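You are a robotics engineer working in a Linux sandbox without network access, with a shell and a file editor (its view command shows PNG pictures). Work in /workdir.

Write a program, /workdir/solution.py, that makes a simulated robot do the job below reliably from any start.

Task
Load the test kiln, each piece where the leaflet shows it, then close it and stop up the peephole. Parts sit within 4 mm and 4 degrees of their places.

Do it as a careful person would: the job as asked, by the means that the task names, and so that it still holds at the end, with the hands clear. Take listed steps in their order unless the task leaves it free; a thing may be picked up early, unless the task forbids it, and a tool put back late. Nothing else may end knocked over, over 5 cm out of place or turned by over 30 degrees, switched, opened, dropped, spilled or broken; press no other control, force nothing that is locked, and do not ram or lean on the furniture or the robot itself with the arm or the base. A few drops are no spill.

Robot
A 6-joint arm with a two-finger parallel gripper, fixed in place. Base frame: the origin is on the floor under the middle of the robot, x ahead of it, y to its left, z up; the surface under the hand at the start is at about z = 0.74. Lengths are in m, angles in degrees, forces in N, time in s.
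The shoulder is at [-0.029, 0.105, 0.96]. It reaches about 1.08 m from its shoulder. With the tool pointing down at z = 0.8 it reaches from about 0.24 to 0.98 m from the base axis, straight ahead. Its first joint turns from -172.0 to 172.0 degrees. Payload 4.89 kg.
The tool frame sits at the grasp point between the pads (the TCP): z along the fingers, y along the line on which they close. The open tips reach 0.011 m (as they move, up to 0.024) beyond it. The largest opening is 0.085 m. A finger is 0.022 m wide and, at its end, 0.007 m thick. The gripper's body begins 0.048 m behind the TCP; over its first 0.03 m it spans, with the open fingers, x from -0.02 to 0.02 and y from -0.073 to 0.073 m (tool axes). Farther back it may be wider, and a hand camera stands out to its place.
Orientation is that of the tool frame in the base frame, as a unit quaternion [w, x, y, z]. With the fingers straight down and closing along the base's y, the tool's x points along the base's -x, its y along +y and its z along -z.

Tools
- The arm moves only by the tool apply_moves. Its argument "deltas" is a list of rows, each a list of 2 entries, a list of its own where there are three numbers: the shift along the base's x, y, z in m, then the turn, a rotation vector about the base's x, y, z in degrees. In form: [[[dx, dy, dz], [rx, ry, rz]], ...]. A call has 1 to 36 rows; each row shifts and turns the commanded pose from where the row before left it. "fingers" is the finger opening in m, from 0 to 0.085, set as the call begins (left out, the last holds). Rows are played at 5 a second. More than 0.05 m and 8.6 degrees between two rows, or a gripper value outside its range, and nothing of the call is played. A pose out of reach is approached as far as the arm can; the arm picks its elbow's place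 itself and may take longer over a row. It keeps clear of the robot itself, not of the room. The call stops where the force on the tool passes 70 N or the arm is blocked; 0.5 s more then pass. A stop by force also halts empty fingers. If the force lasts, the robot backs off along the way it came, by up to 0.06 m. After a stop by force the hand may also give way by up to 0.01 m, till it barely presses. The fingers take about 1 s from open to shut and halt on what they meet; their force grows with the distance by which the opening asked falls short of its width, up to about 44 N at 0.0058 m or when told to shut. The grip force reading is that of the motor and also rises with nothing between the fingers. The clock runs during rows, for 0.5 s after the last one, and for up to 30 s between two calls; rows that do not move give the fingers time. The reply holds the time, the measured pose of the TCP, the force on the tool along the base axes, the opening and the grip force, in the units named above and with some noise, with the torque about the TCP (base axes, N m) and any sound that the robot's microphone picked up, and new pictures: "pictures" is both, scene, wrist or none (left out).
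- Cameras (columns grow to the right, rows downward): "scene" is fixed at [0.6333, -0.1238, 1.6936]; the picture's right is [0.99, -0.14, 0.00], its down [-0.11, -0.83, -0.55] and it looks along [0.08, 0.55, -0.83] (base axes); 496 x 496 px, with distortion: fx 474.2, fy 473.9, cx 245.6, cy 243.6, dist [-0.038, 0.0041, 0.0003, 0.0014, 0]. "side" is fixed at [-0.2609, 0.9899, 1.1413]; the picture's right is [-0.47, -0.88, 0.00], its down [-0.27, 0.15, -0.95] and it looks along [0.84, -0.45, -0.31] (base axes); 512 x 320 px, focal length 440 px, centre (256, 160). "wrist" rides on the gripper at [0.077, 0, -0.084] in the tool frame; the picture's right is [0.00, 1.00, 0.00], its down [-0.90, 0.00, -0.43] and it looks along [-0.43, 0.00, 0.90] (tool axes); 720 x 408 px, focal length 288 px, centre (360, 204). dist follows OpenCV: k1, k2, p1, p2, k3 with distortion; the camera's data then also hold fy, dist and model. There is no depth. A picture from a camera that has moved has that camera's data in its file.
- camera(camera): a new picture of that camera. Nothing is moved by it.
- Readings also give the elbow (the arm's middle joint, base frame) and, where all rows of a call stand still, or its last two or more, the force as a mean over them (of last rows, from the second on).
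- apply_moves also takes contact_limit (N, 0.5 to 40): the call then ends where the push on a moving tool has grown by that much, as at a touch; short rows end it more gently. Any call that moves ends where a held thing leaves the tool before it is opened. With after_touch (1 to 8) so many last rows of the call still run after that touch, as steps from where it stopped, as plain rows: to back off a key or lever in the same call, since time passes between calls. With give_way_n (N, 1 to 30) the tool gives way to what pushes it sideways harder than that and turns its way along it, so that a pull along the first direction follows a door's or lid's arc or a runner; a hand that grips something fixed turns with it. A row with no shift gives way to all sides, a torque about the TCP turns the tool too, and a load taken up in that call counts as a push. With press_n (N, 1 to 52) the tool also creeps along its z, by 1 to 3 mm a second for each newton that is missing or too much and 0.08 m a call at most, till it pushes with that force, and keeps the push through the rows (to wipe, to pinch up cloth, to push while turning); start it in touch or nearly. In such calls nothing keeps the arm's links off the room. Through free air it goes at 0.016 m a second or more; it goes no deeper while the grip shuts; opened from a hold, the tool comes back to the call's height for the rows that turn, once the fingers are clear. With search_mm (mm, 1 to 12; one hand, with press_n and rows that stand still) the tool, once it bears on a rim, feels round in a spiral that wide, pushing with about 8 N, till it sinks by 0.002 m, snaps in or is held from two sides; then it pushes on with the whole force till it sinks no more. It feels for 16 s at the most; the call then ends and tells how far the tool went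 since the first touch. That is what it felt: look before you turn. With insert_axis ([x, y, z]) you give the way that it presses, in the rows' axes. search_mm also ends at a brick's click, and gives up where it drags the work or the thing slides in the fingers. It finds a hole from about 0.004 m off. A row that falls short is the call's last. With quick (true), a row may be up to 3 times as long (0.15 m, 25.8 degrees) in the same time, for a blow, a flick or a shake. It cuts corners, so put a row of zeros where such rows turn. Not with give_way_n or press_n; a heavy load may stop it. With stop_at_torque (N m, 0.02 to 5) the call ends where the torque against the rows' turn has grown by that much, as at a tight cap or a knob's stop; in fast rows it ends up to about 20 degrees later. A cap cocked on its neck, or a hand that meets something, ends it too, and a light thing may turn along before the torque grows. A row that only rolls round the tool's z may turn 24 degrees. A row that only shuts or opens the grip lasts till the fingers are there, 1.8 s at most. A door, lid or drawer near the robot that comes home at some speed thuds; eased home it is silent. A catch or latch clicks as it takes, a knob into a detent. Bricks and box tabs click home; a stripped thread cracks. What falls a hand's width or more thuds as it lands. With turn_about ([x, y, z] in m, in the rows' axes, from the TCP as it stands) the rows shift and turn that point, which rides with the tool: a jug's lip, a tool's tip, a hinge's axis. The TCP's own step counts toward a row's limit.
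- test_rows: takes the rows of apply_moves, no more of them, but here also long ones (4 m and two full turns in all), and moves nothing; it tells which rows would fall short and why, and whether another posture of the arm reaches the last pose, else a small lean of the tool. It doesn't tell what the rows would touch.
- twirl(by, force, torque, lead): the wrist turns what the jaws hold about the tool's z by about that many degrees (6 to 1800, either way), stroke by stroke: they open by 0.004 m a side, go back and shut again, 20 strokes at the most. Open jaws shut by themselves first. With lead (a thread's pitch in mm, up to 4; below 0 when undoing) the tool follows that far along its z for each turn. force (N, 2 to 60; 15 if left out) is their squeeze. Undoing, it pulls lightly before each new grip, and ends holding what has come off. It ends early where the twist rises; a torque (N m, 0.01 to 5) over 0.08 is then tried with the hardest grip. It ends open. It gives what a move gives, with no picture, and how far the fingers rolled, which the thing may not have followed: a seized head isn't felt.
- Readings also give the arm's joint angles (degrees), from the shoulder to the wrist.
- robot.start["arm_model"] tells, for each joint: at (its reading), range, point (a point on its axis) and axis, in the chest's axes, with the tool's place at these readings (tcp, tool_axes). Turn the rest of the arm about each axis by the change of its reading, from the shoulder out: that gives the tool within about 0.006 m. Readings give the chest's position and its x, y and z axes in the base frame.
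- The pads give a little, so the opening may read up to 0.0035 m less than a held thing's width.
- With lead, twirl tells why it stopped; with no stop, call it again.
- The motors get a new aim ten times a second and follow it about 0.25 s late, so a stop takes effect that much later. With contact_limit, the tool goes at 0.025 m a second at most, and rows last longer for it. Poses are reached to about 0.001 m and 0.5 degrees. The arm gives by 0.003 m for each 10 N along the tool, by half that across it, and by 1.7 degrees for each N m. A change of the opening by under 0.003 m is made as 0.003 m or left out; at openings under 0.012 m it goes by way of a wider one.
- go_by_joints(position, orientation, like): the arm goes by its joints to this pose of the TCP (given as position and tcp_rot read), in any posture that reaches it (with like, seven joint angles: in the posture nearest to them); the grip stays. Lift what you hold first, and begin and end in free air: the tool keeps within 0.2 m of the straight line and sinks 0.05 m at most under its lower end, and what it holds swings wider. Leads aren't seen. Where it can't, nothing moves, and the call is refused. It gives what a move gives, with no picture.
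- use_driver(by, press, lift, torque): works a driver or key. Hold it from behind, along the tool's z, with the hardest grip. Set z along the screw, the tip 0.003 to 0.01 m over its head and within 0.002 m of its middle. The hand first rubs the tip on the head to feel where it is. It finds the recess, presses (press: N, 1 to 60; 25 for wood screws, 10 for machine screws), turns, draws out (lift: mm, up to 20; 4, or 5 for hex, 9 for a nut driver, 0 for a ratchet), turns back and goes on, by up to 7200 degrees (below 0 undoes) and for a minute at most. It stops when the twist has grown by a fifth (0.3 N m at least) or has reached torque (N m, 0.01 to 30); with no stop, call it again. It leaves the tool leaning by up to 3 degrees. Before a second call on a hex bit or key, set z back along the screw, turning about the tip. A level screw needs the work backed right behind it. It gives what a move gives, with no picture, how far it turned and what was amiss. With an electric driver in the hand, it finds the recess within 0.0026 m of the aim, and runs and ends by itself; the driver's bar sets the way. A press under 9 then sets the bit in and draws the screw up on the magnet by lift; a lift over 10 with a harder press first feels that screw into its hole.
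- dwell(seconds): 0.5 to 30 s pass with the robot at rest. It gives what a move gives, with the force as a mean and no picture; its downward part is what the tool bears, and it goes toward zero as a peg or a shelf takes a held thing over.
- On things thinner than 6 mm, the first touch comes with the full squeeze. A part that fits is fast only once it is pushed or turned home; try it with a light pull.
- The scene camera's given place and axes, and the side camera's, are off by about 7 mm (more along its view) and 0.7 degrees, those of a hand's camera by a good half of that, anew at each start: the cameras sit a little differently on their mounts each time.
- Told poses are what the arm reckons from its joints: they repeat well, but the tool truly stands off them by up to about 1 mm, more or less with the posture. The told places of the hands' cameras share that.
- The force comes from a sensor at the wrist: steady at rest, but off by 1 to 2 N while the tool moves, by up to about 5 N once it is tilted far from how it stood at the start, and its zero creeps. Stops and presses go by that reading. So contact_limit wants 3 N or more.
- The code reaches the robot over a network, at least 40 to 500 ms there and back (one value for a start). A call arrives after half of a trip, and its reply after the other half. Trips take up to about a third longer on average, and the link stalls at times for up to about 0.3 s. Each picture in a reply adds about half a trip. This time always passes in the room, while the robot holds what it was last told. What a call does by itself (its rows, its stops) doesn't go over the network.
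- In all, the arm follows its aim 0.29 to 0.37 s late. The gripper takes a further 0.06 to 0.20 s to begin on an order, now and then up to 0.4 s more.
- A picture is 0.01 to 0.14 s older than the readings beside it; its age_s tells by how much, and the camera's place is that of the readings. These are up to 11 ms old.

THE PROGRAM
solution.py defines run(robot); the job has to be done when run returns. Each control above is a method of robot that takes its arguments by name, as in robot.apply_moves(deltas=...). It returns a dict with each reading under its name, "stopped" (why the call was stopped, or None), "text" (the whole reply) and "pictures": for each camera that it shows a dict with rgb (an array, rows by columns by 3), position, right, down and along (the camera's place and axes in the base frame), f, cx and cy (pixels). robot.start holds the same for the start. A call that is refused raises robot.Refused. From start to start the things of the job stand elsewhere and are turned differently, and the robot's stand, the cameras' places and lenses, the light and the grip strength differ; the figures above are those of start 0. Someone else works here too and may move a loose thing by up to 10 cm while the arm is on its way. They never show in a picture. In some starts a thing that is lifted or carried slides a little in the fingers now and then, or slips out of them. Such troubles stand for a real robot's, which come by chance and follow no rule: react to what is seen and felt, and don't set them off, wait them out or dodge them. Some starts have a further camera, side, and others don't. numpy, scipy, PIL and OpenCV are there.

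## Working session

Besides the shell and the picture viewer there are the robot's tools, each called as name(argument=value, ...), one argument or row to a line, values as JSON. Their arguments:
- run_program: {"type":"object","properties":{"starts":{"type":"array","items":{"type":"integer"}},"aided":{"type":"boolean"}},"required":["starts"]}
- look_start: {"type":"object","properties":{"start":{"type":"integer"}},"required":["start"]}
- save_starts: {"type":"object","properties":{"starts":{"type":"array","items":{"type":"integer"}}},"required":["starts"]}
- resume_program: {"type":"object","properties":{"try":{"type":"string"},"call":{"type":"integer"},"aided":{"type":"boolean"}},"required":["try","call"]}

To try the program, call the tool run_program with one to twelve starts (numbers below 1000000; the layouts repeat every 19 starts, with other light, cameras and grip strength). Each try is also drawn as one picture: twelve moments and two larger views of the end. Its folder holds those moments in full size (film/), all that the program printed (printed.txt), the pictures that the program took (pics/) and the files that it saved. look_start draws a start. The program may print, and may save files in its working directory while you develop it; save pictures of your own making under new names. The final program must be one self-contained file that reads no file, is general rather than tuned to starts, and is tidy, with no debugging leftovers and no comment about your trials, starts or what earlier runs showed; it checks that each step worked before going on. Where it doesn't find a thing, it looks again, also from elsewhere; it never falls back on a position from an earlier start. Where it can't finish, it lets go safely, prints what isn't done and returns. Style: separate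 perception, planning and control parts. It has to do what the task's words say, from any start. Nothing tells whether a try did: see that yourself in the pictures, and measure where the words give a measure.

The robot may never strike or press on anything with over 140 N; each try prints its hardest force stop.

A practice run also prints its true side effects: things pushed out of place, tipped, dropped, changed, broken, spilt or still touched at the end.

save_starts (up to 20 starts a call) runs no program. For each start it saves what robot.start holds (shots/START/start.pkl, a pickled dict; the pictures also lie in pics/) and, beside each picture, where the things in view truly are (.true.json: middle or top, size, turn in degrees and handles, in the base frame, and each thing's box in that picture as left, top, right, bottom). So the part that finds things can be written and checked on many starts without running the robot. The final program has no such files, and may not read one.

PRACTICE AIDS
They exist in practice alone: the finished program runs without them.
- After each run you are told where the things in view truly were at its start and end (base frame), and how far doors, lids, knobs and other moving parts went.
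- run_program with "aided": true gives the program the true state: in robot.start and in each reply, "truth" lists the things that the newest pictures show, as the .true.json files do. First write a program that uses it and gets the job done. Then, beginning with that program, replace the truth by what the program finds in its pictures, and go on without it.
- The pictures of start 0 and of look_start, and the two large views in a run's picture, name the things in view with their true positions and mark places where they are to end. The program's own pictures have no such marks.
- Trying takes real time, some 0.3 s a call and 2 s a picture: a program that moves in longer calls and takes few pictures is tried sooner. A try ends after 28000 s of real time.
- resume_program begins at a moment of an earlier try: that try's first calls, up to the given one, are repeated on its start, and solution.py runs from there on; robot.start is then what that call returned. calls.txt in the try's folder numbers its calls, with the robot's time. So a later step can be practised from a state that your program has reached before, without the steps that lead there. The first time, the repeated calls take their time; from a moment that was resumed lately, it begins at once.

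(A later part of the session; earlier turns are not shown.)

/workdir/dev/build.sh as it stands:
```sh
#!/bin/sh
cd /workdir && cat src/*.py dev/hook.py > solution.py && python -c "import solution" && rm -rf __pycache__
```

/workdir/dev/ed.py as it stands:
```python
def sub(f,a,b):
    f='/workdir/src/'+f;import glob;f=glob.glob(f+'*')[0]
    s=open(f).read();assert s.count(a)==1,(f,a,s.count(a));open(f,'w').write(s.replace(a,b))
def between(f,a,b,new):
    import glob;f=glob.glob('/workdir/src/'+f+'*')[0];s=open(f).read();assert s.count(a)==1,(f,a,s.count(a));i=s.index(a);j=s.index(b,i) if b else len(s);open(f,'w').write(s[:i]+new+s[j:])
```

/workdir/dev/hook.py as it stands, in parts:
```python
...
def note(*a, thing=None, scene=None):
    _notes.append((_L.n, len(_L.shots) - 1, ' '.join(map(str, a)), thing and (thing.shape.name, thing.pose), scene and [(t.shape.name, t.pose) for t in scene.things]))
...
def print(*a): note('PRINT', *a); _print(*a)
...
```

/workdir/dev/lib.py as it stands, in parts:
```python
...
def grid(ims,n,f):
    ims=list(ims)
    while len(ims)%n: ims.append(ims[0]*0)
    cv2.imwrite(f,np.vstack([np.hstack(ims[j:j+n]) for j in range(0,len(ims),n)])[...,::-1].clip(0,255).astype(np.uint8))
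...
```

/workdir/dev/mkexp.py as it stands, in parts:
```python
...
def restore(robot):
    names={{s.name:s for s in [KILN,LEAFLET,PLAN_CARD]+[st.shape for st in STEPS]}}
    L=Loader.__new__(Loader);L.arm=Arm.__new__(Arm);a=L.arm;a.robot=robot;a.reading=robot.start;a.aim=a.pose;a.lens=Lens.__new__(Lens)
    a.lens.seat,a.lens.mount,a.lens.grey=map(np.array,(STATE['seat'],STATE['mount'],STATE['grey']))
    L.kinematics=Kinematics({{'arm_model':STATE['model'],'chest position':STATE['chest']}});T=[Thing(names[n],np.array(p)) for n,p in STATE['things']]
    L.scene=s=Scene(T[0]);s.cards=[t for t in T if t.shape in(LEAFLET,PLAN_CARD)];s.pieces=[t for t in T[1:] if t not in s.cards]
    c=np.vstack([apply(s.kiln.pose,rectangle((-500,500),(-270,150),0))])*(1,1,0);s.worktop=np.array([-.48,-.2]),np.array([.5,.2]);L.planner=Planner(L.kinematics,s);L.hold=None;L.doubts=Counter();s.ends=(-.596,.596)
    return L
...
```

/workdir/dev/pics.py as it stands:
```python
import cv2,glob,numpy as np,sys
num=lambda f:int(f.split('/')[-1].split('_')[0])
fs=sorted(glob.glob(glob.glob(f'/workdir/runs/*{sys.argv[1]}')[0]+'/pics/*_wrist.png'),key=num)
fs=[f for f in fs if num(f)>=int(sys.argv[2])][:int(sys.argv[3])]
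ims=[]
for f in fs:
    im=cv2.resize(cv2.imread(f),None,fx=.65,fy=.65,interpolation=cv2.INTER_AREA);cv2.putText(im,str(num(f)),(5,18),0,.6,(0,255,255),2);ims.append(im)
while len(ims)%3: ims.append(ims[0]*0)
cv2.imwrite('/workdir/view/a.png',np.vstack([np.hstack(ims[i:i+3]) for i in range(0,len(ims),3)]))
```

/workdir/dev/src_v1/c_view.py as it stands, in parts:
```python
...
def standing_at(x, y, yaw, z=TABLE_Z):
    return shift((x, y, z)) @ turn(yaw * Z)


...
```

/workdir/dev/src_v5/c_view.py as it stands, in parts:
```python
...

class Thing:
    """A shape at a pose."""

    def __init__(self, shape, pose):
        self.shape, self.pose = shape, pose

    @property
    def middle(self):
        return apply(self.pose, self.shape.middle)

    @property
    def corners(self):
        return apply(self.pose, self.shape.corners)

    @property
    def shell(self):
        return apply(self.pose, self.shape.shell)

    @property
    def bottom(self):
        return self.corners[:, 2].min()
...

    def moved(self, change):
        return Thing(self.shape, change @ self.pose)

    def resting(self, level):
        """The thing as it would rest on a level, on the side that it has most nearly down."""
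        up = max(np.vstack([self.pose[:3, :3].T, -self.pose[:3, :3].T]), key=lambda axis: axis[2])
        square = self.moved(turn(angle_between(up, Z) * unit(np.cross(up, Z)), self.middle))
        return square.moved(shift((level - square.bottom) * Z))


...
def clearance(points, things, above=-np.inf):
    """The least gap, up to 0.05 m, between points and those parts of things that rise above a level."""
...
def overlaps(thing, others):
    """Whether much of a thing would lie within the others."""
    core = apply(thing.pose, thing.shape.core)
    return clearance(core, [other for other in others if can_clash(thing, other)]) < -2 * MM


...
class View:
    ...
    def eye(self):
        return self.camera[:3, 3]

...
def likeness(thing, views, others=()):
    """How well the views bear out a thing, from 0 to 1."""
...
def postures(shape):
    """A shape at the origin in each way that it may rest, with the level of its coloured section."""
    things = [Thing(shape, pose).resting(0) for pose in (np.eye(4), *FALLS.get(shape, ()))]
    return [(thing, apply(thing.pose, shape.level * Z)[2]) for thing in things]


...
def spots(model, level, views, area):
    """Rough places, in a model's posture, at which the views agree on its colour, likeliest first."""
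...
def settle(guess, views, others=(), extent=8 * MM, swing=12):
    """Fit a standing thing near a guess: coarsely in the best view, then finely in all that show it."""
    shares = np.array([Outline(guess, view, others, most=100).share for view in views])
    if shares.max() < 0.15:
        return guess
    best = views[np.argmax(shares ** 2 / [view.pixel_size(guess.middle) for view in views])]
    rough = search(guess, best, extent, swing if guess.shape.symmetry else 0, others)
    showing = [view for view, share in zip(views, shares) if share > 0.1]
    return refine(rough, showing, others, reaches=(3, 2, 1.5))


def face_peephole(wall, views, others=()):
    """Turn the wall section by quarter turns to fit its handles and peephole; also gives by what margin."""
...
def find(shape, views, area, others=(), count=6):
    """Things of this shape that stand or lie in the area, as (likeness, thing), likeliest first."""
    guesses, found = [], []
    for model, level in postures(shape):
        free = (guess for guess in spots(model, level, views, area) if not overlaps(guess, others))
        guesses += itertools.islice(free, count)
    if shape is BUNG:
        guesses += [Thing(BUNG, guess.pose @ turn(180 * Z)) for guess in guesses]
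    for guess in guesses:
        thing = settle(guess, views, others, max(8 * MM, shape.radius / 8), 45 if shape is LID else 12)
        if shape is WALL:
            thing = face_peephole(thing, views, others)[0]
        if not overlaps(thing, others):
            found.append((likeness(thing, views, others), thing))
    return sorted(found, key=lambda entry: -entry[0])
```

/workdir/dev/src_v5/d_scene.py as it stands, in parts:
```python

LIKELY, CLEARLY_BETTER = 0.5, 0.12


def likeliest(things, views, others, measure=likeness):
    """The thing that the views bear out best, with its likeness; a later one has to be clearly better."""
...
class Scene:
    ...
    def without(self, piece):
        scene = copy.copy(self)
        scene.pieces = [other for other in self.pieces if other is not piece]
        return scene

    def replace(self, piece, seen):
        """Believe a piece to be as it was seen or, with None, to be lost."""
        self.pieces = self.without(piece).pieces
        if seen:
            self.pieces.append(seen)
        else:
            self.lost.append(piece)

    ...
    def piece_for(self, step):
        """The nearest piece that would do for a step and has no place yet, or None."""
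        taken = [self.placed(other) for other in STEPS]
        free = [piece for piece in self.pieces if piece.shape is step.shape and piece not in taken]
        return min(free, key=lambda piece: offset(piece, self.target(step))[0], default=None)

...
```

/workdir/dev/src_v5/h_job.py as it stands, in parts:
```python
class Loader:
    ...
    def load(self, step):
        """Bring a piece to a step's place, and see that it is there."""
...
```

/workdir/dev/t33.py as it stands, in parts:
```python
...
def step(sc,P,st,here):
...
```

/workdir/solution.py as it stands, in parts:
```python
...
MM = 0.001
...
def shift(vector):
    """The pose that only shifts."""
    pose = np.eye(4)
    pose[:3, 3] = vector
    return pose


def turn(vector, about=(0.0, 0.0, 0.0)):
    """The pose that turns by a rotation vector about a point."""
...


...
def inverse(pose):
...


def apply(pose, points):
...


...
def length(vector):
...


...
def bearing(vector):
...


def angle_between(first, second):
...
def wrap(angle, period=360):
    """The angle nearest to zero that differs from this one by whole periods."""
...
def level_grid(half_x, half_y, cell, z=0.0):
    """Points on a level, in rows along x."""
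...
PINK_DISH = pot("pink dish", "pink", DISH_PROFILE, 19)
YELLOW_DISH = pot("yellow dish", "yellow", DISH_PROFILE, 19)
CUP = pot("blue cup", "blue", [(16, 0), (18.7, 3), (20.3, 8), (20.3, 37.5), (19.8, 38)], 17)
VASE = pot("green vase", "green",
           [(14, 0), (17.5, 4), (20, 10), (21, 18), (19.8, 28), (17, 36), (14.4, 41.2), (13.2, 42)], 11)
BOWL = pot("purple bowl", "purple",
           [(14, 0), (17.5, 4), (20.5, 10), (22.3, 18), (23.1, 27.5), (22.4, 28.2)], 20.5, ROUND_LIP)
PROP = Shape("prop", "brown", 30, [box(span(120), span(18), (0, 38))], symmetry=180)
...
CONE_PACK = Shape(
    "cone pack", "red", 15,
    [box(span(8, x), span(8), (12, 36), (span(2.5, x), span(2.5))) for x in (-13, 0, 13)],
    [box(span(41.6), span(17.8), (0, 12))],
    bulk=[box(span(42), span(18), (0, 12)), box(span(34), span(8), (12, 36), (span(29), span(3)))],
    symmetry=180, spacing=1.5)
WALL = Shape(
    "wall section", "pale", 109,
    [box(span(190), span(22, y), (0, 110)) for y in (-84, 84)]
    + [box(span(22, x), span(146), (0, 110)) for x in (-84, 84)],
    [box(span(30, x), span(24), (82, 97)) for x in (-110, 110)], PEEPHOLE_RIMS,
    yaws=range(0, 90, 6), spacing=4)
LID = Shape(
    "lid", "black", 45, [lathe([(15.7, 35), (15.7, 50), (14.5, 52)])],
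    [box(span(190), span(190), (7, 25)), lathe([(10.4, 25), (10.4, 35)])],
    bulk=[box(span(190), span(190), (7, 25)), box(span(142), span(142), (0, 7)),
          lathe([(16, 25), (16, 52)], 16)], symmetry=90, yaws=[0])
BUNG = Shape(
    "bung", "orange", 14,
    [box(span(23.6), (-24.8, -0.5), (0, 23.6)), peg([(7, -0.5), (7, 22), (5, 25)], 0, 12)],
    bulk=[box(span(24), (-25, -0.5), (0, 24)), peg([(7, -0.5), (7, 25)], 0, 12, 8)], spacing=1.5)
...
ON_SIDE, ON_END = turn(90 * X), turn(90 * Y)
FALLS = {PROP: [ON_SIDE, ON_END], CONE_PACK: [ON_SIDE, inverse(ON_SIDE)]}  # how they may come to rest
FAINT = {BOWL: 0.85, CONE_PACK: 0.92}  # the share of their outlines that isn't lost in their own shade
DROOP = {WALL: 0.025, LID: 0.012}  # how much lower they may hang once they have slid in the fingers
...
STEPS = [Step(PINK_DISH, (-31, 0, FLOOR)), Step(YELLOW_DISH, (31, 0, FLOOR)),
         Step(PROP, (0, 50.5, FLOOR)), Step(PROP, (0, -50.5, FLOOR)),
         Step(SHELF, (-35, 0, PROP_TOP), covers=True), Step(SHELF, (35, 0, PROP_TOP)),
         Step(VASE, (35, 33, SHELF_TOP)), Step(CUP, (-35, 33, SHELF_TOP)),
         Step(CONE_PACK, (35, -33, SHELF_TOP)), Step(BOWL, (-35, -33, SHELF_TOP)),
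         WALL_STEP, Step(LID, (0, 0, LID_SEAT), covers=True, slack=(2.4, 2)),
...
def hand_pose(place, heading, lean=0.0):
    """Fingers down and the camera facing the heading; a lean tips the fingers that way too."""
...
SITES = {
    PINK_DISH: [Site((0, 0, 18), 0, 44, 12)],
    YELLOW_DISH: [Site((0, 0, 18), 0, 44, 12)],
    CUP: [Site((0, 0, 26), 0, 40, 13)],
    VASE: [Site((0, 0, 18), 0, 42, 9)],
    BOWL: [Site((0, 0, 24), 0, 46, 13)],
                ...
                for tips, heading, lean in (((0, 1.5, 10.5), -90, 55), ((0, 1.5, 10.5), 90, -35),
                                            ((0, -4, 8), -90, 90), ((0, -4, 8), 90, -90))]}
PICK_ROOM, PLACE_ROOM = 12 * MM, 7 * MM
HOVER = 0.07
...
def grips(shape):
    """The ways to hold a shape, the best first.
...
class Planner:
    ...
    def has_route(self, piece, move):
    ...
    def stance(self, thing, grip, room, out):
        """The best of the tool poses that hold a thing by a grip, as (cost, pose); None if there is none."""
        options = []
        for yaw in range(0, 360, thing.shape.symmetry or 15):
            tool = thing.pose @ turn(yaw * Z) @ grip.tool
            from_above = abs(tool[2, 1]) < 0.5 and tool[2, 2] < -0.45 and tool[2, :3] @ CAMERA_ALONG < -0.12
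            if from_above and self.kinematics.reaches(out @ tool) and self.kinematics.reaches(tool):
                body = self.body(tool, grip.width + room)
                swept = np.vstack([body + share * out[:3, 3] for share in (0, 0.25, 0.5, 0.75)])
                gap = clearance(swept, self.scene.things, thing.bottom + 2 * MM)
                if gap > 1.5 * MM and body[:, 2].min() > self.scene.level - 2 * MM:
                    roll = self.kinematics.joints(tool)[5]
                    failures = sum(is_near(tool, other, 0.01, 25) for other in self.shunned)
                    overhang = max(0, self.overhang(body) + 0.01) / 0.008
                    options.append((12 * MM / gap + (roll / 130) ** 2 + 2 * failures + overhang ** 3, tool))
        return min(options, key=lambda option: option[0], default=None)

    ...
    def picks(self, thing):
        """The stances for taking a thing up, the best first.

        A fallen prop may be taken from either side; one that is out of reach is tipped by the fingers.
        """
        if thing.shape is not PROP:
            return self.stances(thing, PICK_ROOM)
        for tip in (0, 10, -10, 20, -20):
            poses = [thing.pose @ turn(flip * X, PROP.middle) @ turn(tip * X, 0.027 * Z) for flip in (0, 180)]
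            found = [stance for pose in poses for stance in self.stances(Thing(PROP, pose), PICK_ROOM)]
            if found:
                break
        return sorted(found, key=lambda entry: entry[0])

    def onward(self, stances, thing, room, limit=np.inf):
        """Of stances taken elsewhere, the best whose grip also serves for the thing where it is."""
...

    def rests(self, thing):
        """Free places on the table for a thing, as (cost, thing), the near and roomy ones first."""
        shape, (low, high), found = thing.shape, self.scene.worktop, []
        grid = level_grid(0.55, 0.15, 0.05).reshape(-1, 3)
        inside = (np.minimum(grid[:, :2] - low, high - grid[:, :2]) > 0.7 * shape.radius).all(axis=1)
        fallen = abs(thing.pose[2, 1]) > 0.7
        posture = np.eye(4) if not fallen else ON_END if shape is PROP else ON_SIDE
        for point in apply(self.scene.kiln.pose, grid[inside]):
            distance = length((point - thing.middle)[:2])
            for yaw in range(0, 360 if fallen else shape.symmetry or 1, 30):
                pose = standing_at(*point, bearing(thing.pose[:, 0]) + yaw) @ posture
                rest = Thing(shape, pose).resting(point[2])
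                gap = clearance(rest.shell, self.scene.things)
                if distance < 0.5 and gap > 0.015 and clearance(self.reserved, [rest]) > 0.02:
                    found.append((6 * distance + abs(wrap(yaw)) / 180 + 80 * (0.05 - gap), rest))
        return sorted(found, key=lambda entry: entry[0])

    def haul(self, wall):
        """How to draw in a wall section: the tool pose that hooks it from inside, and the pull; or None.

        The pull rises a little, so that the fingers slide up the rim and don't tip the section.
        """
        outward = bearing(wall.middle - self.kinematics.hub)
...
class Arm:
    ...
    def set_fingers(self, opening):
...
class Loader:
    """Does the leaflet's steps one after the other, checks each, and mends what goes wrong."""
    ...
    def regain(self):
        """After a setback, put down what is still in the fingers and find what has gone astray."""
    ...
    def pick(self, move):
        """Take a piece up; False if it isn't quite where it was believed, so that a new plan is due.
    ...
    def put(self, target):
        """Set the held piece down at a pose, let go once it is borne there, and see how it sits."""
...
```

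```bash
cd /workdir && python - <<'EOF'
exec(open('/workdir/dev/ed.py').read())
sub('b','''FALLS = {PROP: [ON_SIDE, ON_END], CONE_PACK: [ON_SIDE, inverse(ON_SIDE)]}  # how they may come to rest
''','''POTS = (PINK_DISH, YELLOW_DISH, CUP, VASE, BOWL)
FALLS = {PROP: [ON_SIDE, ON_END], CONE_PACK: [ON_SIDE, inverse(ON_SIDE)],  # how they may come to rest
         **dict.fromkeys(POTS, [ON_SIDE])}
''')
sub('c','''    def moved(self, change):
''','''    @property
    def rolls(self):
        """Whether it is a round thing on its side."""
        return not self.shape.symmetry and abs(self.pose[2, 2]) < 0.7

    def moved(self, change):
''')
sub('c','swing if guess.shape.symmetry else 0, others)','swing if guess.shape.symmetry or guess.rolls else 0, others)')
between('c','''    guesses, found = [], []
    for model, level in postures(shape):''',None,'''    found = []
    for model, level in postures(shape):
        if model.rolls and any(score > LIKELY + CLEARLY_BETTER for score, _ in found):
            break
        free = (spot for spot in spots(model, level, views, area) if not overlaps(spot, others))
        yaws = range(0, 360, 24 if model.rolls else 180 if shape is BUNG else 360)
        for spot, yaw in itertools.product(itertools.islice(free, 2 if model.rolls else count), yaws):
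            thing = settle(spot.moved(turn(yaw * Z, spot.middle)), views, others,
                           max(8 * MM, shape.radius / 8), 45 if shape is LID else 12)
            if shape is WALL:
                thing = face_peephole(thing, views, others)[0]
            if not overlaps(thing, others):
                found.append((likeness(thing, views, others), thing))
    return sorted(found, key=lambda entry: -entry[0])

''')
sub('d','''
LIKELY, CLEARLY_BETTER = 0.5, 0.12

''','')
sub('c','''class Thing:
''','''LIKELY, CLEARLY_BETTER = 0.5, 0.12  # on the scale of likeness


class Thing:
''')
sub('f','''                                            ((0, -4, 8), -90, 90), ((0, -4, 8), 90, -90))]}
''','''                                            ((0, -4, 8), -90, 90), ((0, -4, 8), 90, -90))],
    **{pot: [(site.width, hand_pose(MM * np.array(site.point), 0, lean) @ shift(9 * MM * Z))
             for site in SITES[pot] for lean in (60, -60, 90, -90)] for pot in POTS}}
''')
sub('f','''                    options.append((12 * MM / gap + (roll / 130) ** 2 + 2 * failures + overhang ** 3, tool))
''','''                    cost = 12 * MM / gap + (roll / 130) ** 2 + 2 * failures + overhang ** 3
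                    options.append((cost + 20 * abs(tool[2, 1]) * thing.rolls, tool))
''')
between('f','''        fallen = abs(thing.pose[2, 1]) > 0.7
''','''        return sorted(found, key=lambda entry: entry[0])

    def haul''','''        ways = [(np.eye(4), yaw) for yaw in range(0, shape.symmetry or 1, 30)]
        if thing.rolls or abs(thing.pose[2, 1]) > 0.7:
            fallen = [(ON_END if shape is PROP else ON_SIDE, yaw) for yaw in range(0, 360, 30)]
            ways = ways + fallen if thing.rolls else fallen
        for point in apply(self.scene.kiln.pose, grid[inside]):
            distance = length((point - thing.middle)[:2])
            for posture, yaw in ways if distance < 0.5 else ():
                pose = standing_at(*point, bearing(thing.pose[:, 0]) + yaw) @ posture
                rest = Thing(shape, pose).resting(point[2])
                gap = clearance(rest.shell, self.scene.things)
                if gap > 0.015 and clearance(self.reserved, [rest]) > 0.02:
                    cost = 6 * distance + abs(wrap(yaw)) / 180 + 80 * (0.05 - gap)
                    found.append((cost + 3 * rest.rolls, rest))
''')
EOF
head -c 600 src/d_scene.py; tail -c 300 src/c_view.py | cat -A | tail -5
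cat > dev/sabotage2.py <<'EOF'

# ---- dev only: lay each pot on its side once and forget it, to practise the recovery
_load = Loader.load
_laid = set()
def _laying_load(self, step):
    if step.shape in POTS and step not in _laid:
        _laid.add(step)
        piece = self.scene.piece_for(step); planner = self.planner.without(piece)
        rng = np.random.default_rng(int(abs(piece.middle[0]) * 1e6))
        picks = planner.picks(piece); picks = [p for p in picks if abs(p[1].tool[2, 2]) < 0.7]
        rests = [r for c, r in planner.rests(piece.moved(turn(90 * piece.pose[:3, 0], piece.middle))) if r.rolls][:150]
        rng.shuffle(rests)
        for rest in rests:
            move = planner.onward(picks, rest, PICK_ROOM)
            if move and planner.has_route(piece, move):
                note('LAY', piece.shape.name, rest.middle.round(4), round(bearing(rest.pose[:, 2])))
                try:
                    if not self.pick(move._replace(piece=piece)):
                        _laid.discard(step); return _laying_load(self, step)
                    self.put(move.target)
                except Trouble as t:
                    note('lay trouble', t)
                for p in list(self.scene.pieces):
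                    if p.shape is step.shape: self.scene.replace(p, None)
                self.regain()
                break
    _load(self, step)
    if step.shape is BOWL:
        self.MOST_ATTEMPTS = 0
Loader.load = _laying_load
EOF
cat src/*.py dev/sabotage2.py dev/hook.py > solution.py && python -c "
import solution as s
for p in s.POTS: print(p.name,[(round(g.cost,1),round(s.angle_between(g.tool[:3,2],-s.Z))) for g in s.grips(p)])"; rm -rf __pycache__
```

```text
def likeliest(things, views, others, measure=likeness):
    """The thing that the views bear out best, with its likeness; a later one has to be clearly better."""
    best, best_score = None, -1.0
    for thing in things:
        score = measure(thing, views, others)
        if score > best_score + CLEARLY_BETTER:
            best, best_score = thing, score
    return best, best_score


def held_likeness(thing, views, others):
    """The likeness of a thing in the fingers.

    The wall section lies in the hand's shade, so only its edges count, and they have to fit both ways.
    """
    if                 thing = face_peephole(thing, views, others)[0]$
            if not overlaps(thing, others):$
                found.append((likeness(thing, views, others), thing))$
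    return sorted(found, key=lambda entry: -entry[0])$
$
pink dish [(0.0, 0), (0.2, 10), (0.5, 10), (1.0, 20), (1.2, 20), (2.2, 30), (2.5, 30), (4.0, 40), (4.2, 40), (6.2, 50), (6.5, 50), (20, 60), (20, 60), (20, 90), (20, 90)]
yellow dish [(0.0, 0), (0.2, 10), (0.5, 10), (1.0, 20), (1.2, 20), (2.2, 30), (2.5, 30), (4.0, 40), (4.2, 40), (6.2, 50), (6.5, 50), (20, 60), (20, 60), (20, 90), (20, 90)]
blue cup [(0.0, 0), (0.2, 10), (0.5, 10), (1.0, 20), (1.2, 20), (2.2, 30), (2.5, 30), (4.0, 40), (4.2, 40), (6.2, 50), (6.5, 50), (20, 60), (20, 60), (20, 90), (20, 90)]
green vase [(0.0, 0), (0.2, 10), (0.5, 10), (1.0, 20), (1.2, 20), (2.2, 30), (2.5, 30), (4.0, 40), (4.2, 40), (6.2, 50), (6.5, 50), (20, 60), (20, 60), (20, 90), (20, 90)]
purple bowl [(0.0, 0), (0.2, 10), (0.5, 10), (1.0, 20), (1.2, 20), (2.2, 30), (2.5, 30), (4.0, 40), (4.2, 40), (6.2, 50), (6.5, 50), (20, 60), (20, 60), (20, 90), (20, 90)]
```

```bash
cd /workdir && sh dev/build.sh && cat dev/t33.py | head -40
```

```text
# offline planner on the surveyed scene of each layout
exec(open('/workdir/dev/lib.py').read())
RUNS={}
for d in sorted(glob.glob('/workdir/runs/01[56]_start*')+glob.glob('/workdir/runs/023_start*')): RUNS[int(d.split('start')[1])%19]=d.split('/')[-1]
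def layout(n):
    R=Run(RUNS[n]);sc=Scene(R.scene[0]);sc.pieces=true_things(n);sc.cards=[t for t in R.scene if t.shape in(LEAFLET,PLAN_CARD)]
    c=np.vstack([t.corners for t in (sc.kiln,*sc.pieces)]);c=apply(inverse(sc.kiln.pose),c)[:,:2];sc.worktop=c.min(0),c.max(0);sc.ends=(-.596,.596)
    return sc,Planner(Kinematics(R.start),sc),quat_pose(R.start)
def step(sc,P,st,here):
    out=''
    for i in range(10):
        if sc.placed(st): return out,here
        t1=time.time();m=P.next_move(sc.piece_for(st),sc.target(st))
        if m is None: return out+' NONE',None
        t=m.piece;Q=P.without(t);held=Thing(t.shape,inverse(m.grip.tool));e=Thing(t.shape,m.target)
        a,b=shift(Q.way_out(t))@m.pick,shift(Q.way_out(e))@m.target@m.grip.tool
        r0=P.route(here,a,m.grip.width+PICK_ROOM);r=Q.route(a,b,m.grip.width,held);here=b
        if r0 is None or r is None: return out+' NOROUTE',None
        def right(p,h): return apply(inverse(sc.kiln.pose),np.vstack([hand_at(p,m.grip.width+PICK_ROOM,h),P.kinematics.forearm(p)]))[:,0].max()-.596
        o=max(max(right(p,None) for p in r0),max(right(p,held) for p in r))
        if m.cost>6 or i or o>-.01 or t.shape is not st.shape: out+=' %sc%.1f g%.1f%s(%.0fs)'%('' if t.shape is st.shape else '['+t.shape.name+']',m.cost,m.grip.cost,' o%.0f'%(o/MM) if o>-.01 else '',time.time()-t1)
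        sc.replace(t,e)
    return out+' LOOP',None
def play(sc,P,here):
    out=''
    while here is not None and (st:=sc.next_step()):
        o,here=step(sc,P,st,here)
        if o: out+=' | '+st.shape.name[:4]+o
    return out
if __name__=='__main__' and sys.argv[0].endswith('t33.py'):
  for n in map(int,sys.argv[1:]):
    t0=time.time();o=play(*layout(n));print(n,round(time.time()-t0),o,flush=True)
```

run_program(
  starts=[288],
  aided=true,
)

```text
start 288: the program ran to its end; ended at 989 s after 343 calls; force stops 0; side effects: none; picture: runs/043_start288/film.png
truly, at the start (base frame, m): kiln prop middle [0.247, 0.756, 0.759], turned 121.0 degrees; kiln shelf middle [0.365, 0.702, 0.744], turned -53.0 degrees; kiln prop middle [0.278, 0.861, 0.759], turned 125.0 degrees; kiln shelf middle [0.43, 0.618, 0.744], turned -16.0 degrees; pink unfired dish middle [0.521, 0.421, 0.751], turned 78.0 degrees; yellow unfired dish middle [0.59, 0.346, 0.751], turned -9.0 degrees; blue unfired cup middle [0.684, 0.305, 0.759], turned 160.0 degrees; green unfired vase middle [0.779, 0.499, 0.761], turned 84.0 degrees; purple unfired bowl middle [0.654, 0.414, 0.754], turned 135.0 degrees; witness cone pack middle [0.861, 0.142, 0.758], turned -23.0 degrees; kiln wall section middle [0.435, 0.973, 0.795], turned 90.0 degrees; kiln lid middle [0.901, 0.368, 0.766], turned -44.0 degrees; peephole bung middle [0.813, 0.267, 0.752], turned -142.0 degrees
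truly, at the end (base frame, m): kiln prop middle [0.644, 0.63, 0.802], turned -45.0 degrees; kiln shelf middle [0.633, 0.57, 0.825], turned -45.0 degrees; kiln prop middle [0.572, 0.559, 0.802], turned -45.0 degrees; kiln shelf middle [0.584, 0.619, 0.825], turned -45.0 degrees; pink unfired dish middle [0.586, 0.617, 0.794], turned 110.0 degrees; yellow unfired dish middle [0.63, 0.572, 0.794], turned -54.0 degrees; blue unfired cup middle [0.607, 0.642, 0.849], turned 106.0 degrees; green unfired vase middle [0.657, 0.593, 0.851], turned 99.0 degrees; purple unfired bowl middle [0.56, 0.595, 0.844], turned 147.0 degrees; witness cone pack middle [0.609, 0.547, 0.848], turned -45.0 degrees; kiln wall section middle [0.609, 0.595, 0.83], turned -45.0 degrees; kiln lid middle [0.608, 0.594, 0.904], turned -45.0 degrees; peephole bung middle [0.565, 0.501, 0.848], turned -45.0 degrees; test kiln leaflet middle [0.838, 0.813, 0.873], turned -50.0 degrees
prop: a move was stopped in row 6: the held thing left the tool
prop: a move was stopped in row 6: the held thing left the tool
The kiln is loaded and closed, and the peephole is stopped.
```

```bash
cd /workdir && grep -n -E "placed|PRINT" runs/043_start288/notes.txt | head -12; python - <<'EOF'
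import json
for k in (164,170,173):
    j=json.load(open(f'/workdir/runs/042_start288/pics/{k}_wrist.json'));print(k,j.keys(), j.get('t'))
EOF
sed -n 150,170p runs/042_start288/calls.txt | tr '\n' ';'; ls runs/042_start288/pics | grep wrist.png | wc -l; ls runs/042_start288/pics | grep wrist.png | sort -n | tail -3;  wc -l runs/042_start288/calls.txt
```

```text
26:39 p14 placed pink dish [0.4 0. ]
35:56 p18 placed yellow dish [0.5 0. ]
45:73 p22 placed prop [1.  0.5]
51:81 p24 PRINT prop: a move was stopped in row 6: the held thing left the tool
61:97 p30 PRINT prop: a move was stopped in row 6: the held thing left the tool
83:140 p42 placed prop [1.  0.3]
99:161 p48 placed shelf [1.1 0. ]
112:178 p52 placed shelf [0.9 0.2]
126:195 p56 placed green vase [0.7 0. ]
141:212 p60 placed blue cup [0.5 0. ]
157:229 p64 placed cone pack [0.9 0.1]
174:246 p68 placed purple bowl [0.7 0. ]
164 dict_keys(['position', 'right', 'down', 'along', 'f', 'cx', 'cy', 'age_s']) None
170 dict_keys(['position', 'right', 'down', 'along', 'f', 'cx', 'cy', 'age_s']) None
173 dict_keys(['position', 'right', 'down', 'along', 'f', 'cx', 'cy', 'age_s']) None
150 432.3 s apply_moves;151 433.6 s apply_moves;152 437.0 s apply_moves;153 438.3 s apply_moves;154 441.5 s apply_moves;155 442.8 s apply_moves;156 446.6 s apply_moves;157 447.9 s apply_moves;158 449.3 s apply_moves;159 450.6 s apply_moves;160 456.7 s apply_moves;161 458.0 s apply_moves;162 460.9 s apply_moves;163 462.2 s apply_moves;164 466.0 s apply_moves;165 467.4 s apply_moves;166 471.2 s apply_moves;167 472.6 s apply_moves;168 475.4 s apply_moves;169 476.7 s apply_moves;170 479.9 s apply_moves;168
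445_wrist.png
447_wrist.png
449_wrist.png
397 runs/042_start288/calls.txt
```

```bash
cd /workdir && awk '{printf "%s:%.1f ", $1, $2-p; p=$2}' runs/042_start288/calls.txt | cut -c700-1500; echo; sed -n 112,126p runs/043_start288/notes.txt | cut -c1-120; awk '{printf "%s:%.1f ", $1, $2-p; p=$2}' runs/043_start288/calls.txt | tr ' ' '\n' | sed -n 176,197p | tr '\n' ' '
```

```text
3 102:1.3 103:2.5 104:3.3 105:1.4 106:3.8 107:3.9 108:2.7 109:2.1 110:2.3 111:2.3 112:1.4 113:5.0 114:1.3 115:2.5 116:4.0 117:2.1 118:2.4 119:1.3 120:2.5 121:4.0 122:1.3 123:3.4 124:3.9 125:2.9 126:2.3 127:2.3 128:2.4 129:1.2 130:5.9 131:1.2 132:1.9 133:3.9 134:2.1 135:2.3 136:1.4 137:2.3 138:4.0 139:1.2 140:3.8 141:1.3 142:4.6 143:1.3 144:3.3 145:1.3 146:3.1 147:1.4 148:3.3 149:1.4 150:5.5 151:1.3 152:3.4 153:1.3 154:3.2 155:1.3 156:3.8 157:1.3 158:1.4 159:1.3 160:6.1 161:1.3 162:2.9 163:1.3 164:3.8 165:1.4 166:3.8 167:1.4 168:2.8 169:1.3 170:3.2 171:1.3 172:4.9 173:1.3 174:3.7 175:1.4 176:4.0 177:1.3 178:3.2 179:1.3 180:3.2 181:1.3 182:3.4 183:1.3 184:5.6 185:1.3 186:3.4 187:1.3 188:3.2 189:1.2 190:3.8 191:1.3 192:6.1 193:1.3 194:3.0 195:1.4 196:3.8 197:1.3 198:3.8 199:1.4 200:2.8 201:1.4

178 p52 placed shelf [0.9 0.2]
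178 p52 move green vase 0.6 0.0 [ 26.  67.  41. 107.  90.  10.] 
180 p53 sight green vase 0.85 [0.0003 0.0003]
184 p53 grip 41.6 20.5 [0.2, 0.5, 0.3] [-0.2 -0.2 -0.3]
185 p54 hold green vase 0.59 0.79 [ 0.6 -0.  -1.5] [ 0.  -0.7  0. ] 
188 p55 hold green vase 0.77 0.77
188 p55 doubt? pink dish 0 1 [0. 0.]
188 p55 doubt? yellow dish 0 1 [0. 0.]
188 p55 doubt? prop 0 1 [0. 0.]
188 p55 doubt? prop 0 1 [0. 0.]
188 p55 doubt? shelf 1 0.64 [0. 0.]
188 p55 doubt? shelf 1 0.86 [0. 0.]
191 p55 touch 0.1 [0.9, 0.4, 1.5] 41.6 [ 0.4 -0.2  0.1]
195 p56 sight green vase 0.79 [0.0007 0.0003]
195 p56 placed green vase [0.7 0. ]
176:2.3 177:2.3 178:1.2 179:5.5 180:1.3 181:1.8 182:4.0 183:2.1 184:2.3 185:1.3 186:2.6 187:2.9 188:1.3 189:2.6 190:3.9 191:2.7 192:2.3 193:2.3 194:2.5 195:1.3 196:6.3 197:1.3 
```

```bash
cd /workdir && cat > dev/exp_lying.py <<'EOF'
def run(robot):
    L=restore(robot);_L.lens=L.arm.lens;L.survey=lambda:None;L.arm.idle=L.arm.force
    note('survey',scene=L.scene)
    L.scene.replace(next(p for p in L.scene.pieces if p.shape is VASE),None)
    L.arm.set_fingers(0.085)
    L.regain()
    for k in range(3):
        try:
            L.regain();L.load(STEPS[6]);break
        except Trouble as t: print(t)
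EOF
python dev/mkexp.py 043_start288 178 dev/exp_lying.py && cat dev/hook.py >> solution.py
```

```text
(no output)
```

resume_program(
  try="042_start288",
  call=137,
  aided=true,
)

```text
start 288: the program ran to its end; ended at 521 s after 42 calls; force stops 0; side effects: none; picture: runs/044_start288/film.png
truly, at the start (base frame, m): kiln prop middle [0.247, 0.756, 0.759], turned 121.0 degrees; kiln shelf middle [0.365, 0.702, 0.744], turned -53.0 degrees; kiln prop middle [0.278, 0.861, 0.759], turned 125.0 degrees; kiln shelf middle [0.43, 0.618, 0.744], turned -16.0 degrees; pink unfired dish middle [0.521, 0.421, 0.751], turned 78.0 degrees; yellow unfired dish middle [0.59, 0.346, 0.751], turned -9.0 degrees; blue unfired cup middle [0.684, 0.305, 0.759], turned 160.0 degrees; green unfired vase middle [0.779, 0.499, 0.761], turned 84.0 degrees; purple unfired bowl middle [0.654, 0.414, 0.754], turned 135.0 degrees; witness cone pack middle [0.861, 0.142, 0.758], turned -23.0 degrees; kiln wall section middle [0.435, 0.973, 0.795], turned 90.0 degrees; kiln lid middle [0.901, 0.368, 0.766], turned -44.0 degrees; peephole bung middle [0.813, 0.267, 0.752], turned -142.0 degrees
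truly, at the end (base frame, m): kiln prop middle [0.643, 0.63, 0.802], turned -45.0 degrees; kiln shelf middle [0.633, 0.569, 0.825], turned -45.0 degrees; kiln prop middle [0.573, 0.559, 0.802], turned -45.0 degrees; kiln shelf middle [0.583, 0.619, 0.825], turned -45.0 degrees; pink unfired dish middle [0.586, 0.616, 0.794], turned 119.0 degrees; yellow unfired dish middle [0.63, 0.573, 0.794], turned -53.0 degrees; blue unfired cup middle [0.684, 0.305, 0.759], turned 160.0 degrees; green unfired vase middle [0.657, 0.593, 0.851], turned -45.0 degrees; purple unfired bowl middle [0.654, 0.414, 0.754], turned 135.0 degrees; witness cone pack middle [0.861, 0.142, 0.758], turned -23.0 degrees; kiln wall section middle [0.435, 0.973, 0.795], turned 90.0 degrees; kiln lid middle [0.901, 0.368, 0.766], turned -44.0 degrees; peephole bung middle [0.813, 0.267, 0.752], turned -142.0 degrees; test kiln leaflet middle [0.838, 0.813, 0.873], turned -50.0 degrees
```

```bash
cd /workdir && grep -v doubt runs/044_start288/notes.txt | cut -c1-140 | head -40; python - <<'EOF' | head -30
import pickle
d=pickle.load(open('/workdir/runs/044_start288/log.pkl','rb'))
for s in d['shots']:
    print(s['n'],[{k:v for k,v in t.items() if k in('centre','yaw','tilt')} for t in s['truth'] if 'vase' in t['name']])
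EOF
python dev/pics.py 044_start288 0 12
```

```text
0 p-1 survey
5 p1 found green vase 0.71 [0.151 0.048 0.021] 90
5 p1 move green vase 33.8 20 [  28.   64.   45.  109.   90. -107.] relay
7 p2 sight green vase 0.7 [0.0012 0.5271]
11 p2 grip 41.6 20.3 [0.4, 0.6, 0.6] [0.5 0.3 0.3]
12 p3 hold green vase 0.71 0.76 [ 0.5 -0.2 -0.4] [ 0.1 -1.4  0. ] 
15 p4 hold green vase 0.79 0.79
18 p4 touch 0.2 [0.3, 0.5, 1.1] 41.6 [-0.2 -0.2  0.3]
22 p5 sight green vase 0.64 [0.0028 0.2325]
22 p5 move green vase 2.9 2.2 [ 68.  60.  66.  91. 143. -49.] 
25 p6 sight green vase 0.55 [8.0000e-04 1.3489e+00]
29 p6 grip 40.5 17.2 [-0.4, -4.1, -0.1] [-0.3  0.3 -0.1]
30 p7 hold green vase 0.55 0.55 [ 0.4  0.1 -0.6] [ 0.1  1.7 -0. ] 
33 p8 hold green vase 0.57 0.57
37 p8 touch 0.6 [-0.5, 1.6, 1.5] 40.5 [ 0.5 -0.1  0.6]
42 p9 sight green vase 0.76 [0.0012 0.0003]
42 p9 placed green vase [1.2 0. ]
42 p9 cpu 25 sim 520.3 pictures 10
3 [{'centre': [0.749, 0.521, 0.76], 'yaw': 43.0, 'tilt': 94}]
5 [{'centre': [0.749, 0.521, 0.76], 'yaw': 43.0, 'tilt': 94}]
7 [{'centre': [0.749, 0.521, 0.76], 'yaw': 43.0, 'tilt': 94}]
12 [{'centre': [0.749, 0.522, 0.76], 'yaw': 42.0, 'tilt': 94}]
15 [{'centre': [0.379, 0.61, 0.83], 'yaw': 43.0, 'tilt': 94}]
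22 [{'centre': [0.377, 0.608, 0.76], 'yaw': 43.0, 'tilt': 93}]
25 [{'centre': [0.377, 0.608, 0.76], 'yaw': 43.0, 'tilt': 93}]
30 [{'centre': [0.377, 0.608, 0.76], 'yaw': 43.0, 'tilt': 93}]
33 [{'centre': [0.657, 0.594, 0.922], 'yaw': -45.0, 'tilt': 3}]
42 [{'centre': [0.657, 0.593, 0.851], 'yaw': -45.0, 'tilt': 0}]
```

View /workdir/view/a.png

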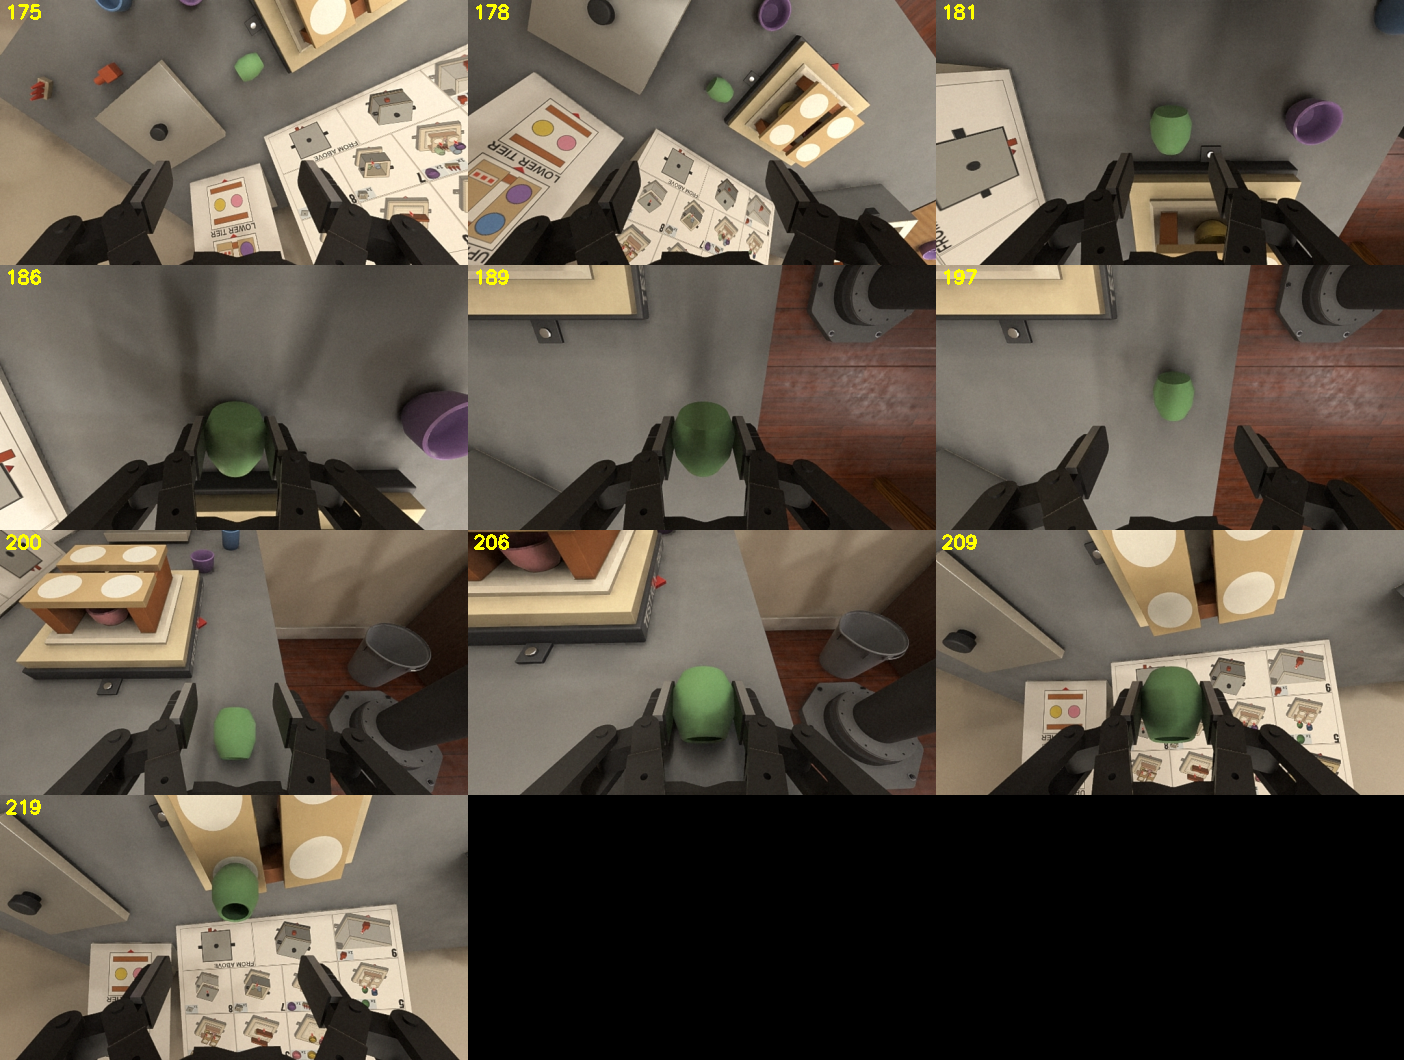

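```bash
cd /workdir && python - <<'EOF'
exec(open('/workdir/dev/ed.py').read())
sub('f','''                    cost = 12 * MM / gap + (roll / 130) ** 2 + 2 * failures + overhang ** 3
                    options.append((cost + 20 * abs(tool[2, 1]) * thing.rolls, tool))
''','''                    slant = 20 * (abs(tool[2, 1]) + 1 + tool[2, 2]) if thing.rolls else 0
                    cost = 12 * MM / gap + (roll / 130) ** 2 + 2 * failures + overhang ** 3 + slant
                    options.append((cost, tool))
''')
between('f','''    def rests(self, thing):''','''    def haul''','''    def rests(self, thing):
        """Free places on the table for a thing, as (cost, thing), the near and roomy ones first.

        A fallen piece may have to lie there too; one that could roll is kept well away from the edge.
        """
        shape, (low, high), found = thing.shape, self.scene.worktop, []
        upright = [(np.eye(4), yaw) for yaw in range(0, shape.symmetry or 1, 30)]
        fallen = [(ON_END if shape is PROP else ON_SIDE, yaw) for yaw in range(0, 360, 30)]
        ways = upright + fallen if thing.rolls else fallen if abs(thing.pose[2, 1]) > 0.7 else upright
        for local in level_grid(0.55, 0.15, 0.05).reshape(-1, 3):
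            point, inside = apply(self.scene.kiln.pose, local), np.minimum(local[:2] - low, high - local[:2]).min()
            distance = length((point - thing.middle)[:2])
            for posture, yaw in ways if distance < 0.5 and inside > 0.7 * shape.radius else ():
                pose = standing_at(*point, bearing(thing.pose[:, 0]) + yaw) @ posture
                rest = Thing(shape, pose).resting(point[2])
                gap = clearance(rest.shell, self.scene.things)
                if gap > 0.015 and clearance(self.reserved, [rest]) > 0.02:
                    cost = 6 * distance + abs(wrap(yaw)) / 180 + 80 * (0.05 - gap)
                    found.append((cost + rest.rolls * (3 + 150 * max(0, 0.1 - inside)), rest))
        return sorted(found, key=lambda entry: entry[0])

''')
sub('f','''            point, inside = apply(self.scene.kiln.pose, local), np.minimum(local[:2] - low, high - local[:2]).min()
            distance = length((point - thing.middle)[:2])
''','''            point = apply(self.scene.kiln.pose, local)
            distance, inside = length((point - thing.middle)[:2]), min(*(local[:2] - low), *(high - local[:2]))
''')
EOF
awk 'length>110' src/*.py | grep -v 'note('; cat src/*.py dev/sabotage2.py dev/hook.py > solution.py && python -c "import solution"; rm -rf __pycache__
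```

```text
            distance, inside = length((point - thing.middle)[:2]), min(*(local[:2] - low), *(high - local[:2]))
```

run_program(
  starts=[297,298,299],
  aided=true,
)

```text
start 297: the program ran to its end; ended at 827 s after 331 calls; force stops 0; side effects: none; picture: runs/045_start297/film.png
truly, at the start (base frame, m): kiln prop middle [0.122, 0.667, 0.759], turned 129.0 degrees; kiln shelf middle [0.31, 0.575, 0.744], turned -47.0 degrees; kiln prop middle [0.234, 0.712, 0.759], turned -94.0 degrees; kiln shelf middle [0.401, 0.457, 0.744], turned -150.0 degrees; pink unfired dish middle [0.555, 0.302, 0.751], turned 148.0 degrees; yellow unfired dish middle [0.834, 0.021, 0.751], turned 27.0 degrees; blue unfired cup middle [0.59, 0.227, 0.759], turned 54.0 degrees; green unfired vase middle [0.46, 0.541, 0.761], turned -173.0 degrees; purple unfired bowl middle [0.815, 0.452, 0.754], turned -156.0 degrees; witness cone pack middle [0.907, 0.078, 0.758], turned -90.0 degrees; kiln wall section middle [0.431, 0.753, 0.795], turned -45.0 degrees; kiln lid middle [0.861, 0.241, 0.766], turned -36.0 degrees; peephole bung middle [0.718, 0.117, 0.752], turned -176.0 degrees
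truly, at the end (base frame, m): kiln prop middle [0.572, 0.417, 0.802], turned -45.0 degrees; kiln shelf middle [0.633, 0.428, 0.825], turned -45.0 degrees; kiln prop middle [0.644, 0.489, 0.802], turned 135.0 degrees; kiln shelf middle [0.583, 0.477, 0.825], turned 135.0 degrees; pink unfired dish middle [0.586, 0.475, 0.794], turned 6.0 degrees; yellow unfired dish middle [0.63, 0.43, 0.794], turned 25.0 degrees; blue unfired cup middle [0.606, 0.5, 0.849], turned -30.0 degrees; green unfired vase middle [0.655, 0.451, 0.851], turned -175.0 degrees; purple unfired bowl middle [0.56, 0.453, 0.844], turned -149.0 degrees; witness cone pack middle [0.61, 0.405, 0.848], turned -45.0 degrees; kiln wall section middle [0.431, 0.753, 0.795], turned -45.0 degrees; kiln lid middle [0.861, 0.241, 0.766], turned -36.0 degrees; peephole bung middle [0.718, 0.117, 0.752], turned -176.0 degrees; test kiln leaflet middle [0.822, 0.673, 0.873], turned -47.0 degrees
blue cup: the blue cup is not as it was put
Given up (too many attempts). Not in place: wall section, lid, bung.

start 298: the program ran to its end; ended at 835 s after 301 calls; force stops 0; side effects: none; picture: runs/045_start298/film.png
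truly, at the start (base frame, m): kiln prop middle [0.262, 0.613, 0.759], turned -44.0 degrees; kiln shelf middle [0.379, 0.572, 0.744], turned -42.0 degrees; kiln prop middle [0.274, 0.723, 0.759], turned 118.0 degrees; kiln shelf middle [0.435, 0.504, 0.744], turned -37.0 degrees; pink unfired dish middle [0.599, 0.286, 0.751], turned -35.0 degrees; yellow unfired dish middle [0.689, 0.26, 0.751], turned 28.0 degrees; blue unfired cup middle [0.549, 0.339, 0.759], turned 169.0 degrees; green unfired vase middle [0.794, 0.512, 0.761], turned -16.0 degrees; purple unfired bowl middle [0.748, 0.337, 0.754], turned 37.0 degrees; witness cone pack middle [0.747, 0.188, 0.758], turned -121.0 degrees; kiln wall section middle [0.479, 0.761, 0.795], turned -49.0 degrees; kiln lid middle [0.931, 0.283, 0.766], turned 143.0 degrees; peephole bung middle [0.841, 0.159, 0.752], turned -104.0 degrees
truly, at the end (base frame, m): kiln prop middle [0.679, 0.524, 0.802], turned 135.0 degrees; kiln shelf middle [0.669, 0.463, 0.825], turned -45.0 degrees; kiln prop middle [0.608, 0.452, 0.802], turned -45.0 degrees; kiln shelf middle [0.618, 0.513, 0.825], turned -45.0 degrees; pink unfired dish middle [0.622, 0.51, 0.794], turned 63.0 degrees; yellow unfired dish middle [0.665, 0.466, 0.794], turned -33.0 degrees; blue unfired cup middle [0.642, 0.536, 0.849], turned -2.0 degrees; green unfired vase middle [0.691, 0.487, 0.851], turned -97.0 degrees; purple unfired bowl middle [0.595, 0.489, 0.844], turned -88.0 degrees; witness cone pack middle [0.644, 0.44, 0.848], turned -45.0 degrees; kiln wall section middle [0.479, 0.761, 0.795], turned -49.0 degrees; kiln lid middle [0.931, 0.283, 0.766], turned 143.0 degrees; peephole bung middle [0.841, 0.159, 0.752], turned -104.0 degrees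; test kiln leaflet middle [0.827, 0.746, 0.873], turned -43.0 degrees
green vase: the green vase is not where it was
Given up (too many attempts). Not in place: wall section, lid, bung.

start 299: the program ran to its end; ended at 739 s after 307 calls; force stops 0; side effects: none; picture: runs/045_start299/film.png
truly, at the start (base frame, m): kiln prop middle [0.213, 0.639, 0.759], turned -47.0 degrees; kiln shelf middle [0.27, 0.544, 0.744], turned -42.0 degrees; kiln prop middle [0.078, 0.72, 0.759], turned 33.0 degrees; kiln shelf middle [0.392, 0.556, 0.744], turned -40.0 degrees; pink unfired dish middle [0.496, 0.259, 0.751], turned 152.0 degrees; yellow unfired dish middle [0.745, 0.054, 0.751], turned -155.0 degrees; blue unfired cup middle [0.875, 0.022, 0.759], turned -141.0 degrees; green unfired vase middle [0.751, 0.386, 0.761], turned -108.0 degrees; purple unfired bowl middle [0.642, 0.274, 0.754], turned 27.0 degrees; witness cone pack middle [0.689, 0.544, 0.758], turned 118.0 degrees; kiln wall section middle [0.333, 0.822, 0.795], turned -21.0 degrees; kiln lid middle [0.821, 0.245, 0.766], turned -46.0 degrees; peephole bung middle [0.653, 0.143, 0.752], turned 127.0 degrees
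truly, at the end (base frame, m): kiln prop middle [0.573, 0.489, 0.802], turned 135.0 degrees; kiln shelf middle [0.562, 0.428, 0.825], turned -45.0 degrees; kiln prop middle [0.501, 0.418, 0.802], turned -45.0 degrees; kiln shelf middle [0.512, 0.477, 0.825], turned -45.0 degrees; pink unfired dish middle [0.515, 0.475, 0.794], turned 157.0 degrees; yellow unfired dish middle [0.559, 0.431, 0.794], turned 118.0 degrees; blue unfired cup middle [0.535, 0.501, 0.849], turned -150.0 degrees; green unfired vase middle [0.585, 0.451, 0.851], turned -104.0 degrees; purple unfired bowl middle [0.489, 0.454, 0.844], turned -43.0 degrees; witness cone pack middle [0.538, 0.405, 0.848], turned 135.0 degrees; kiln wall section middle [0.333, 0.822, 0.795], turned -21.0 degrees; kiln lid middle [0.821, 0.245, 0.766], turned -46.0 degrees; peephole bung middle [0.653, 0.143, 0.752], turned 127.0 degrees; test kiln leaflet middle [0.769, 0.686, 0.873], turned -48.0 degrees
Given up (too many attempts). Not in place: wall section, lid, bung.
```

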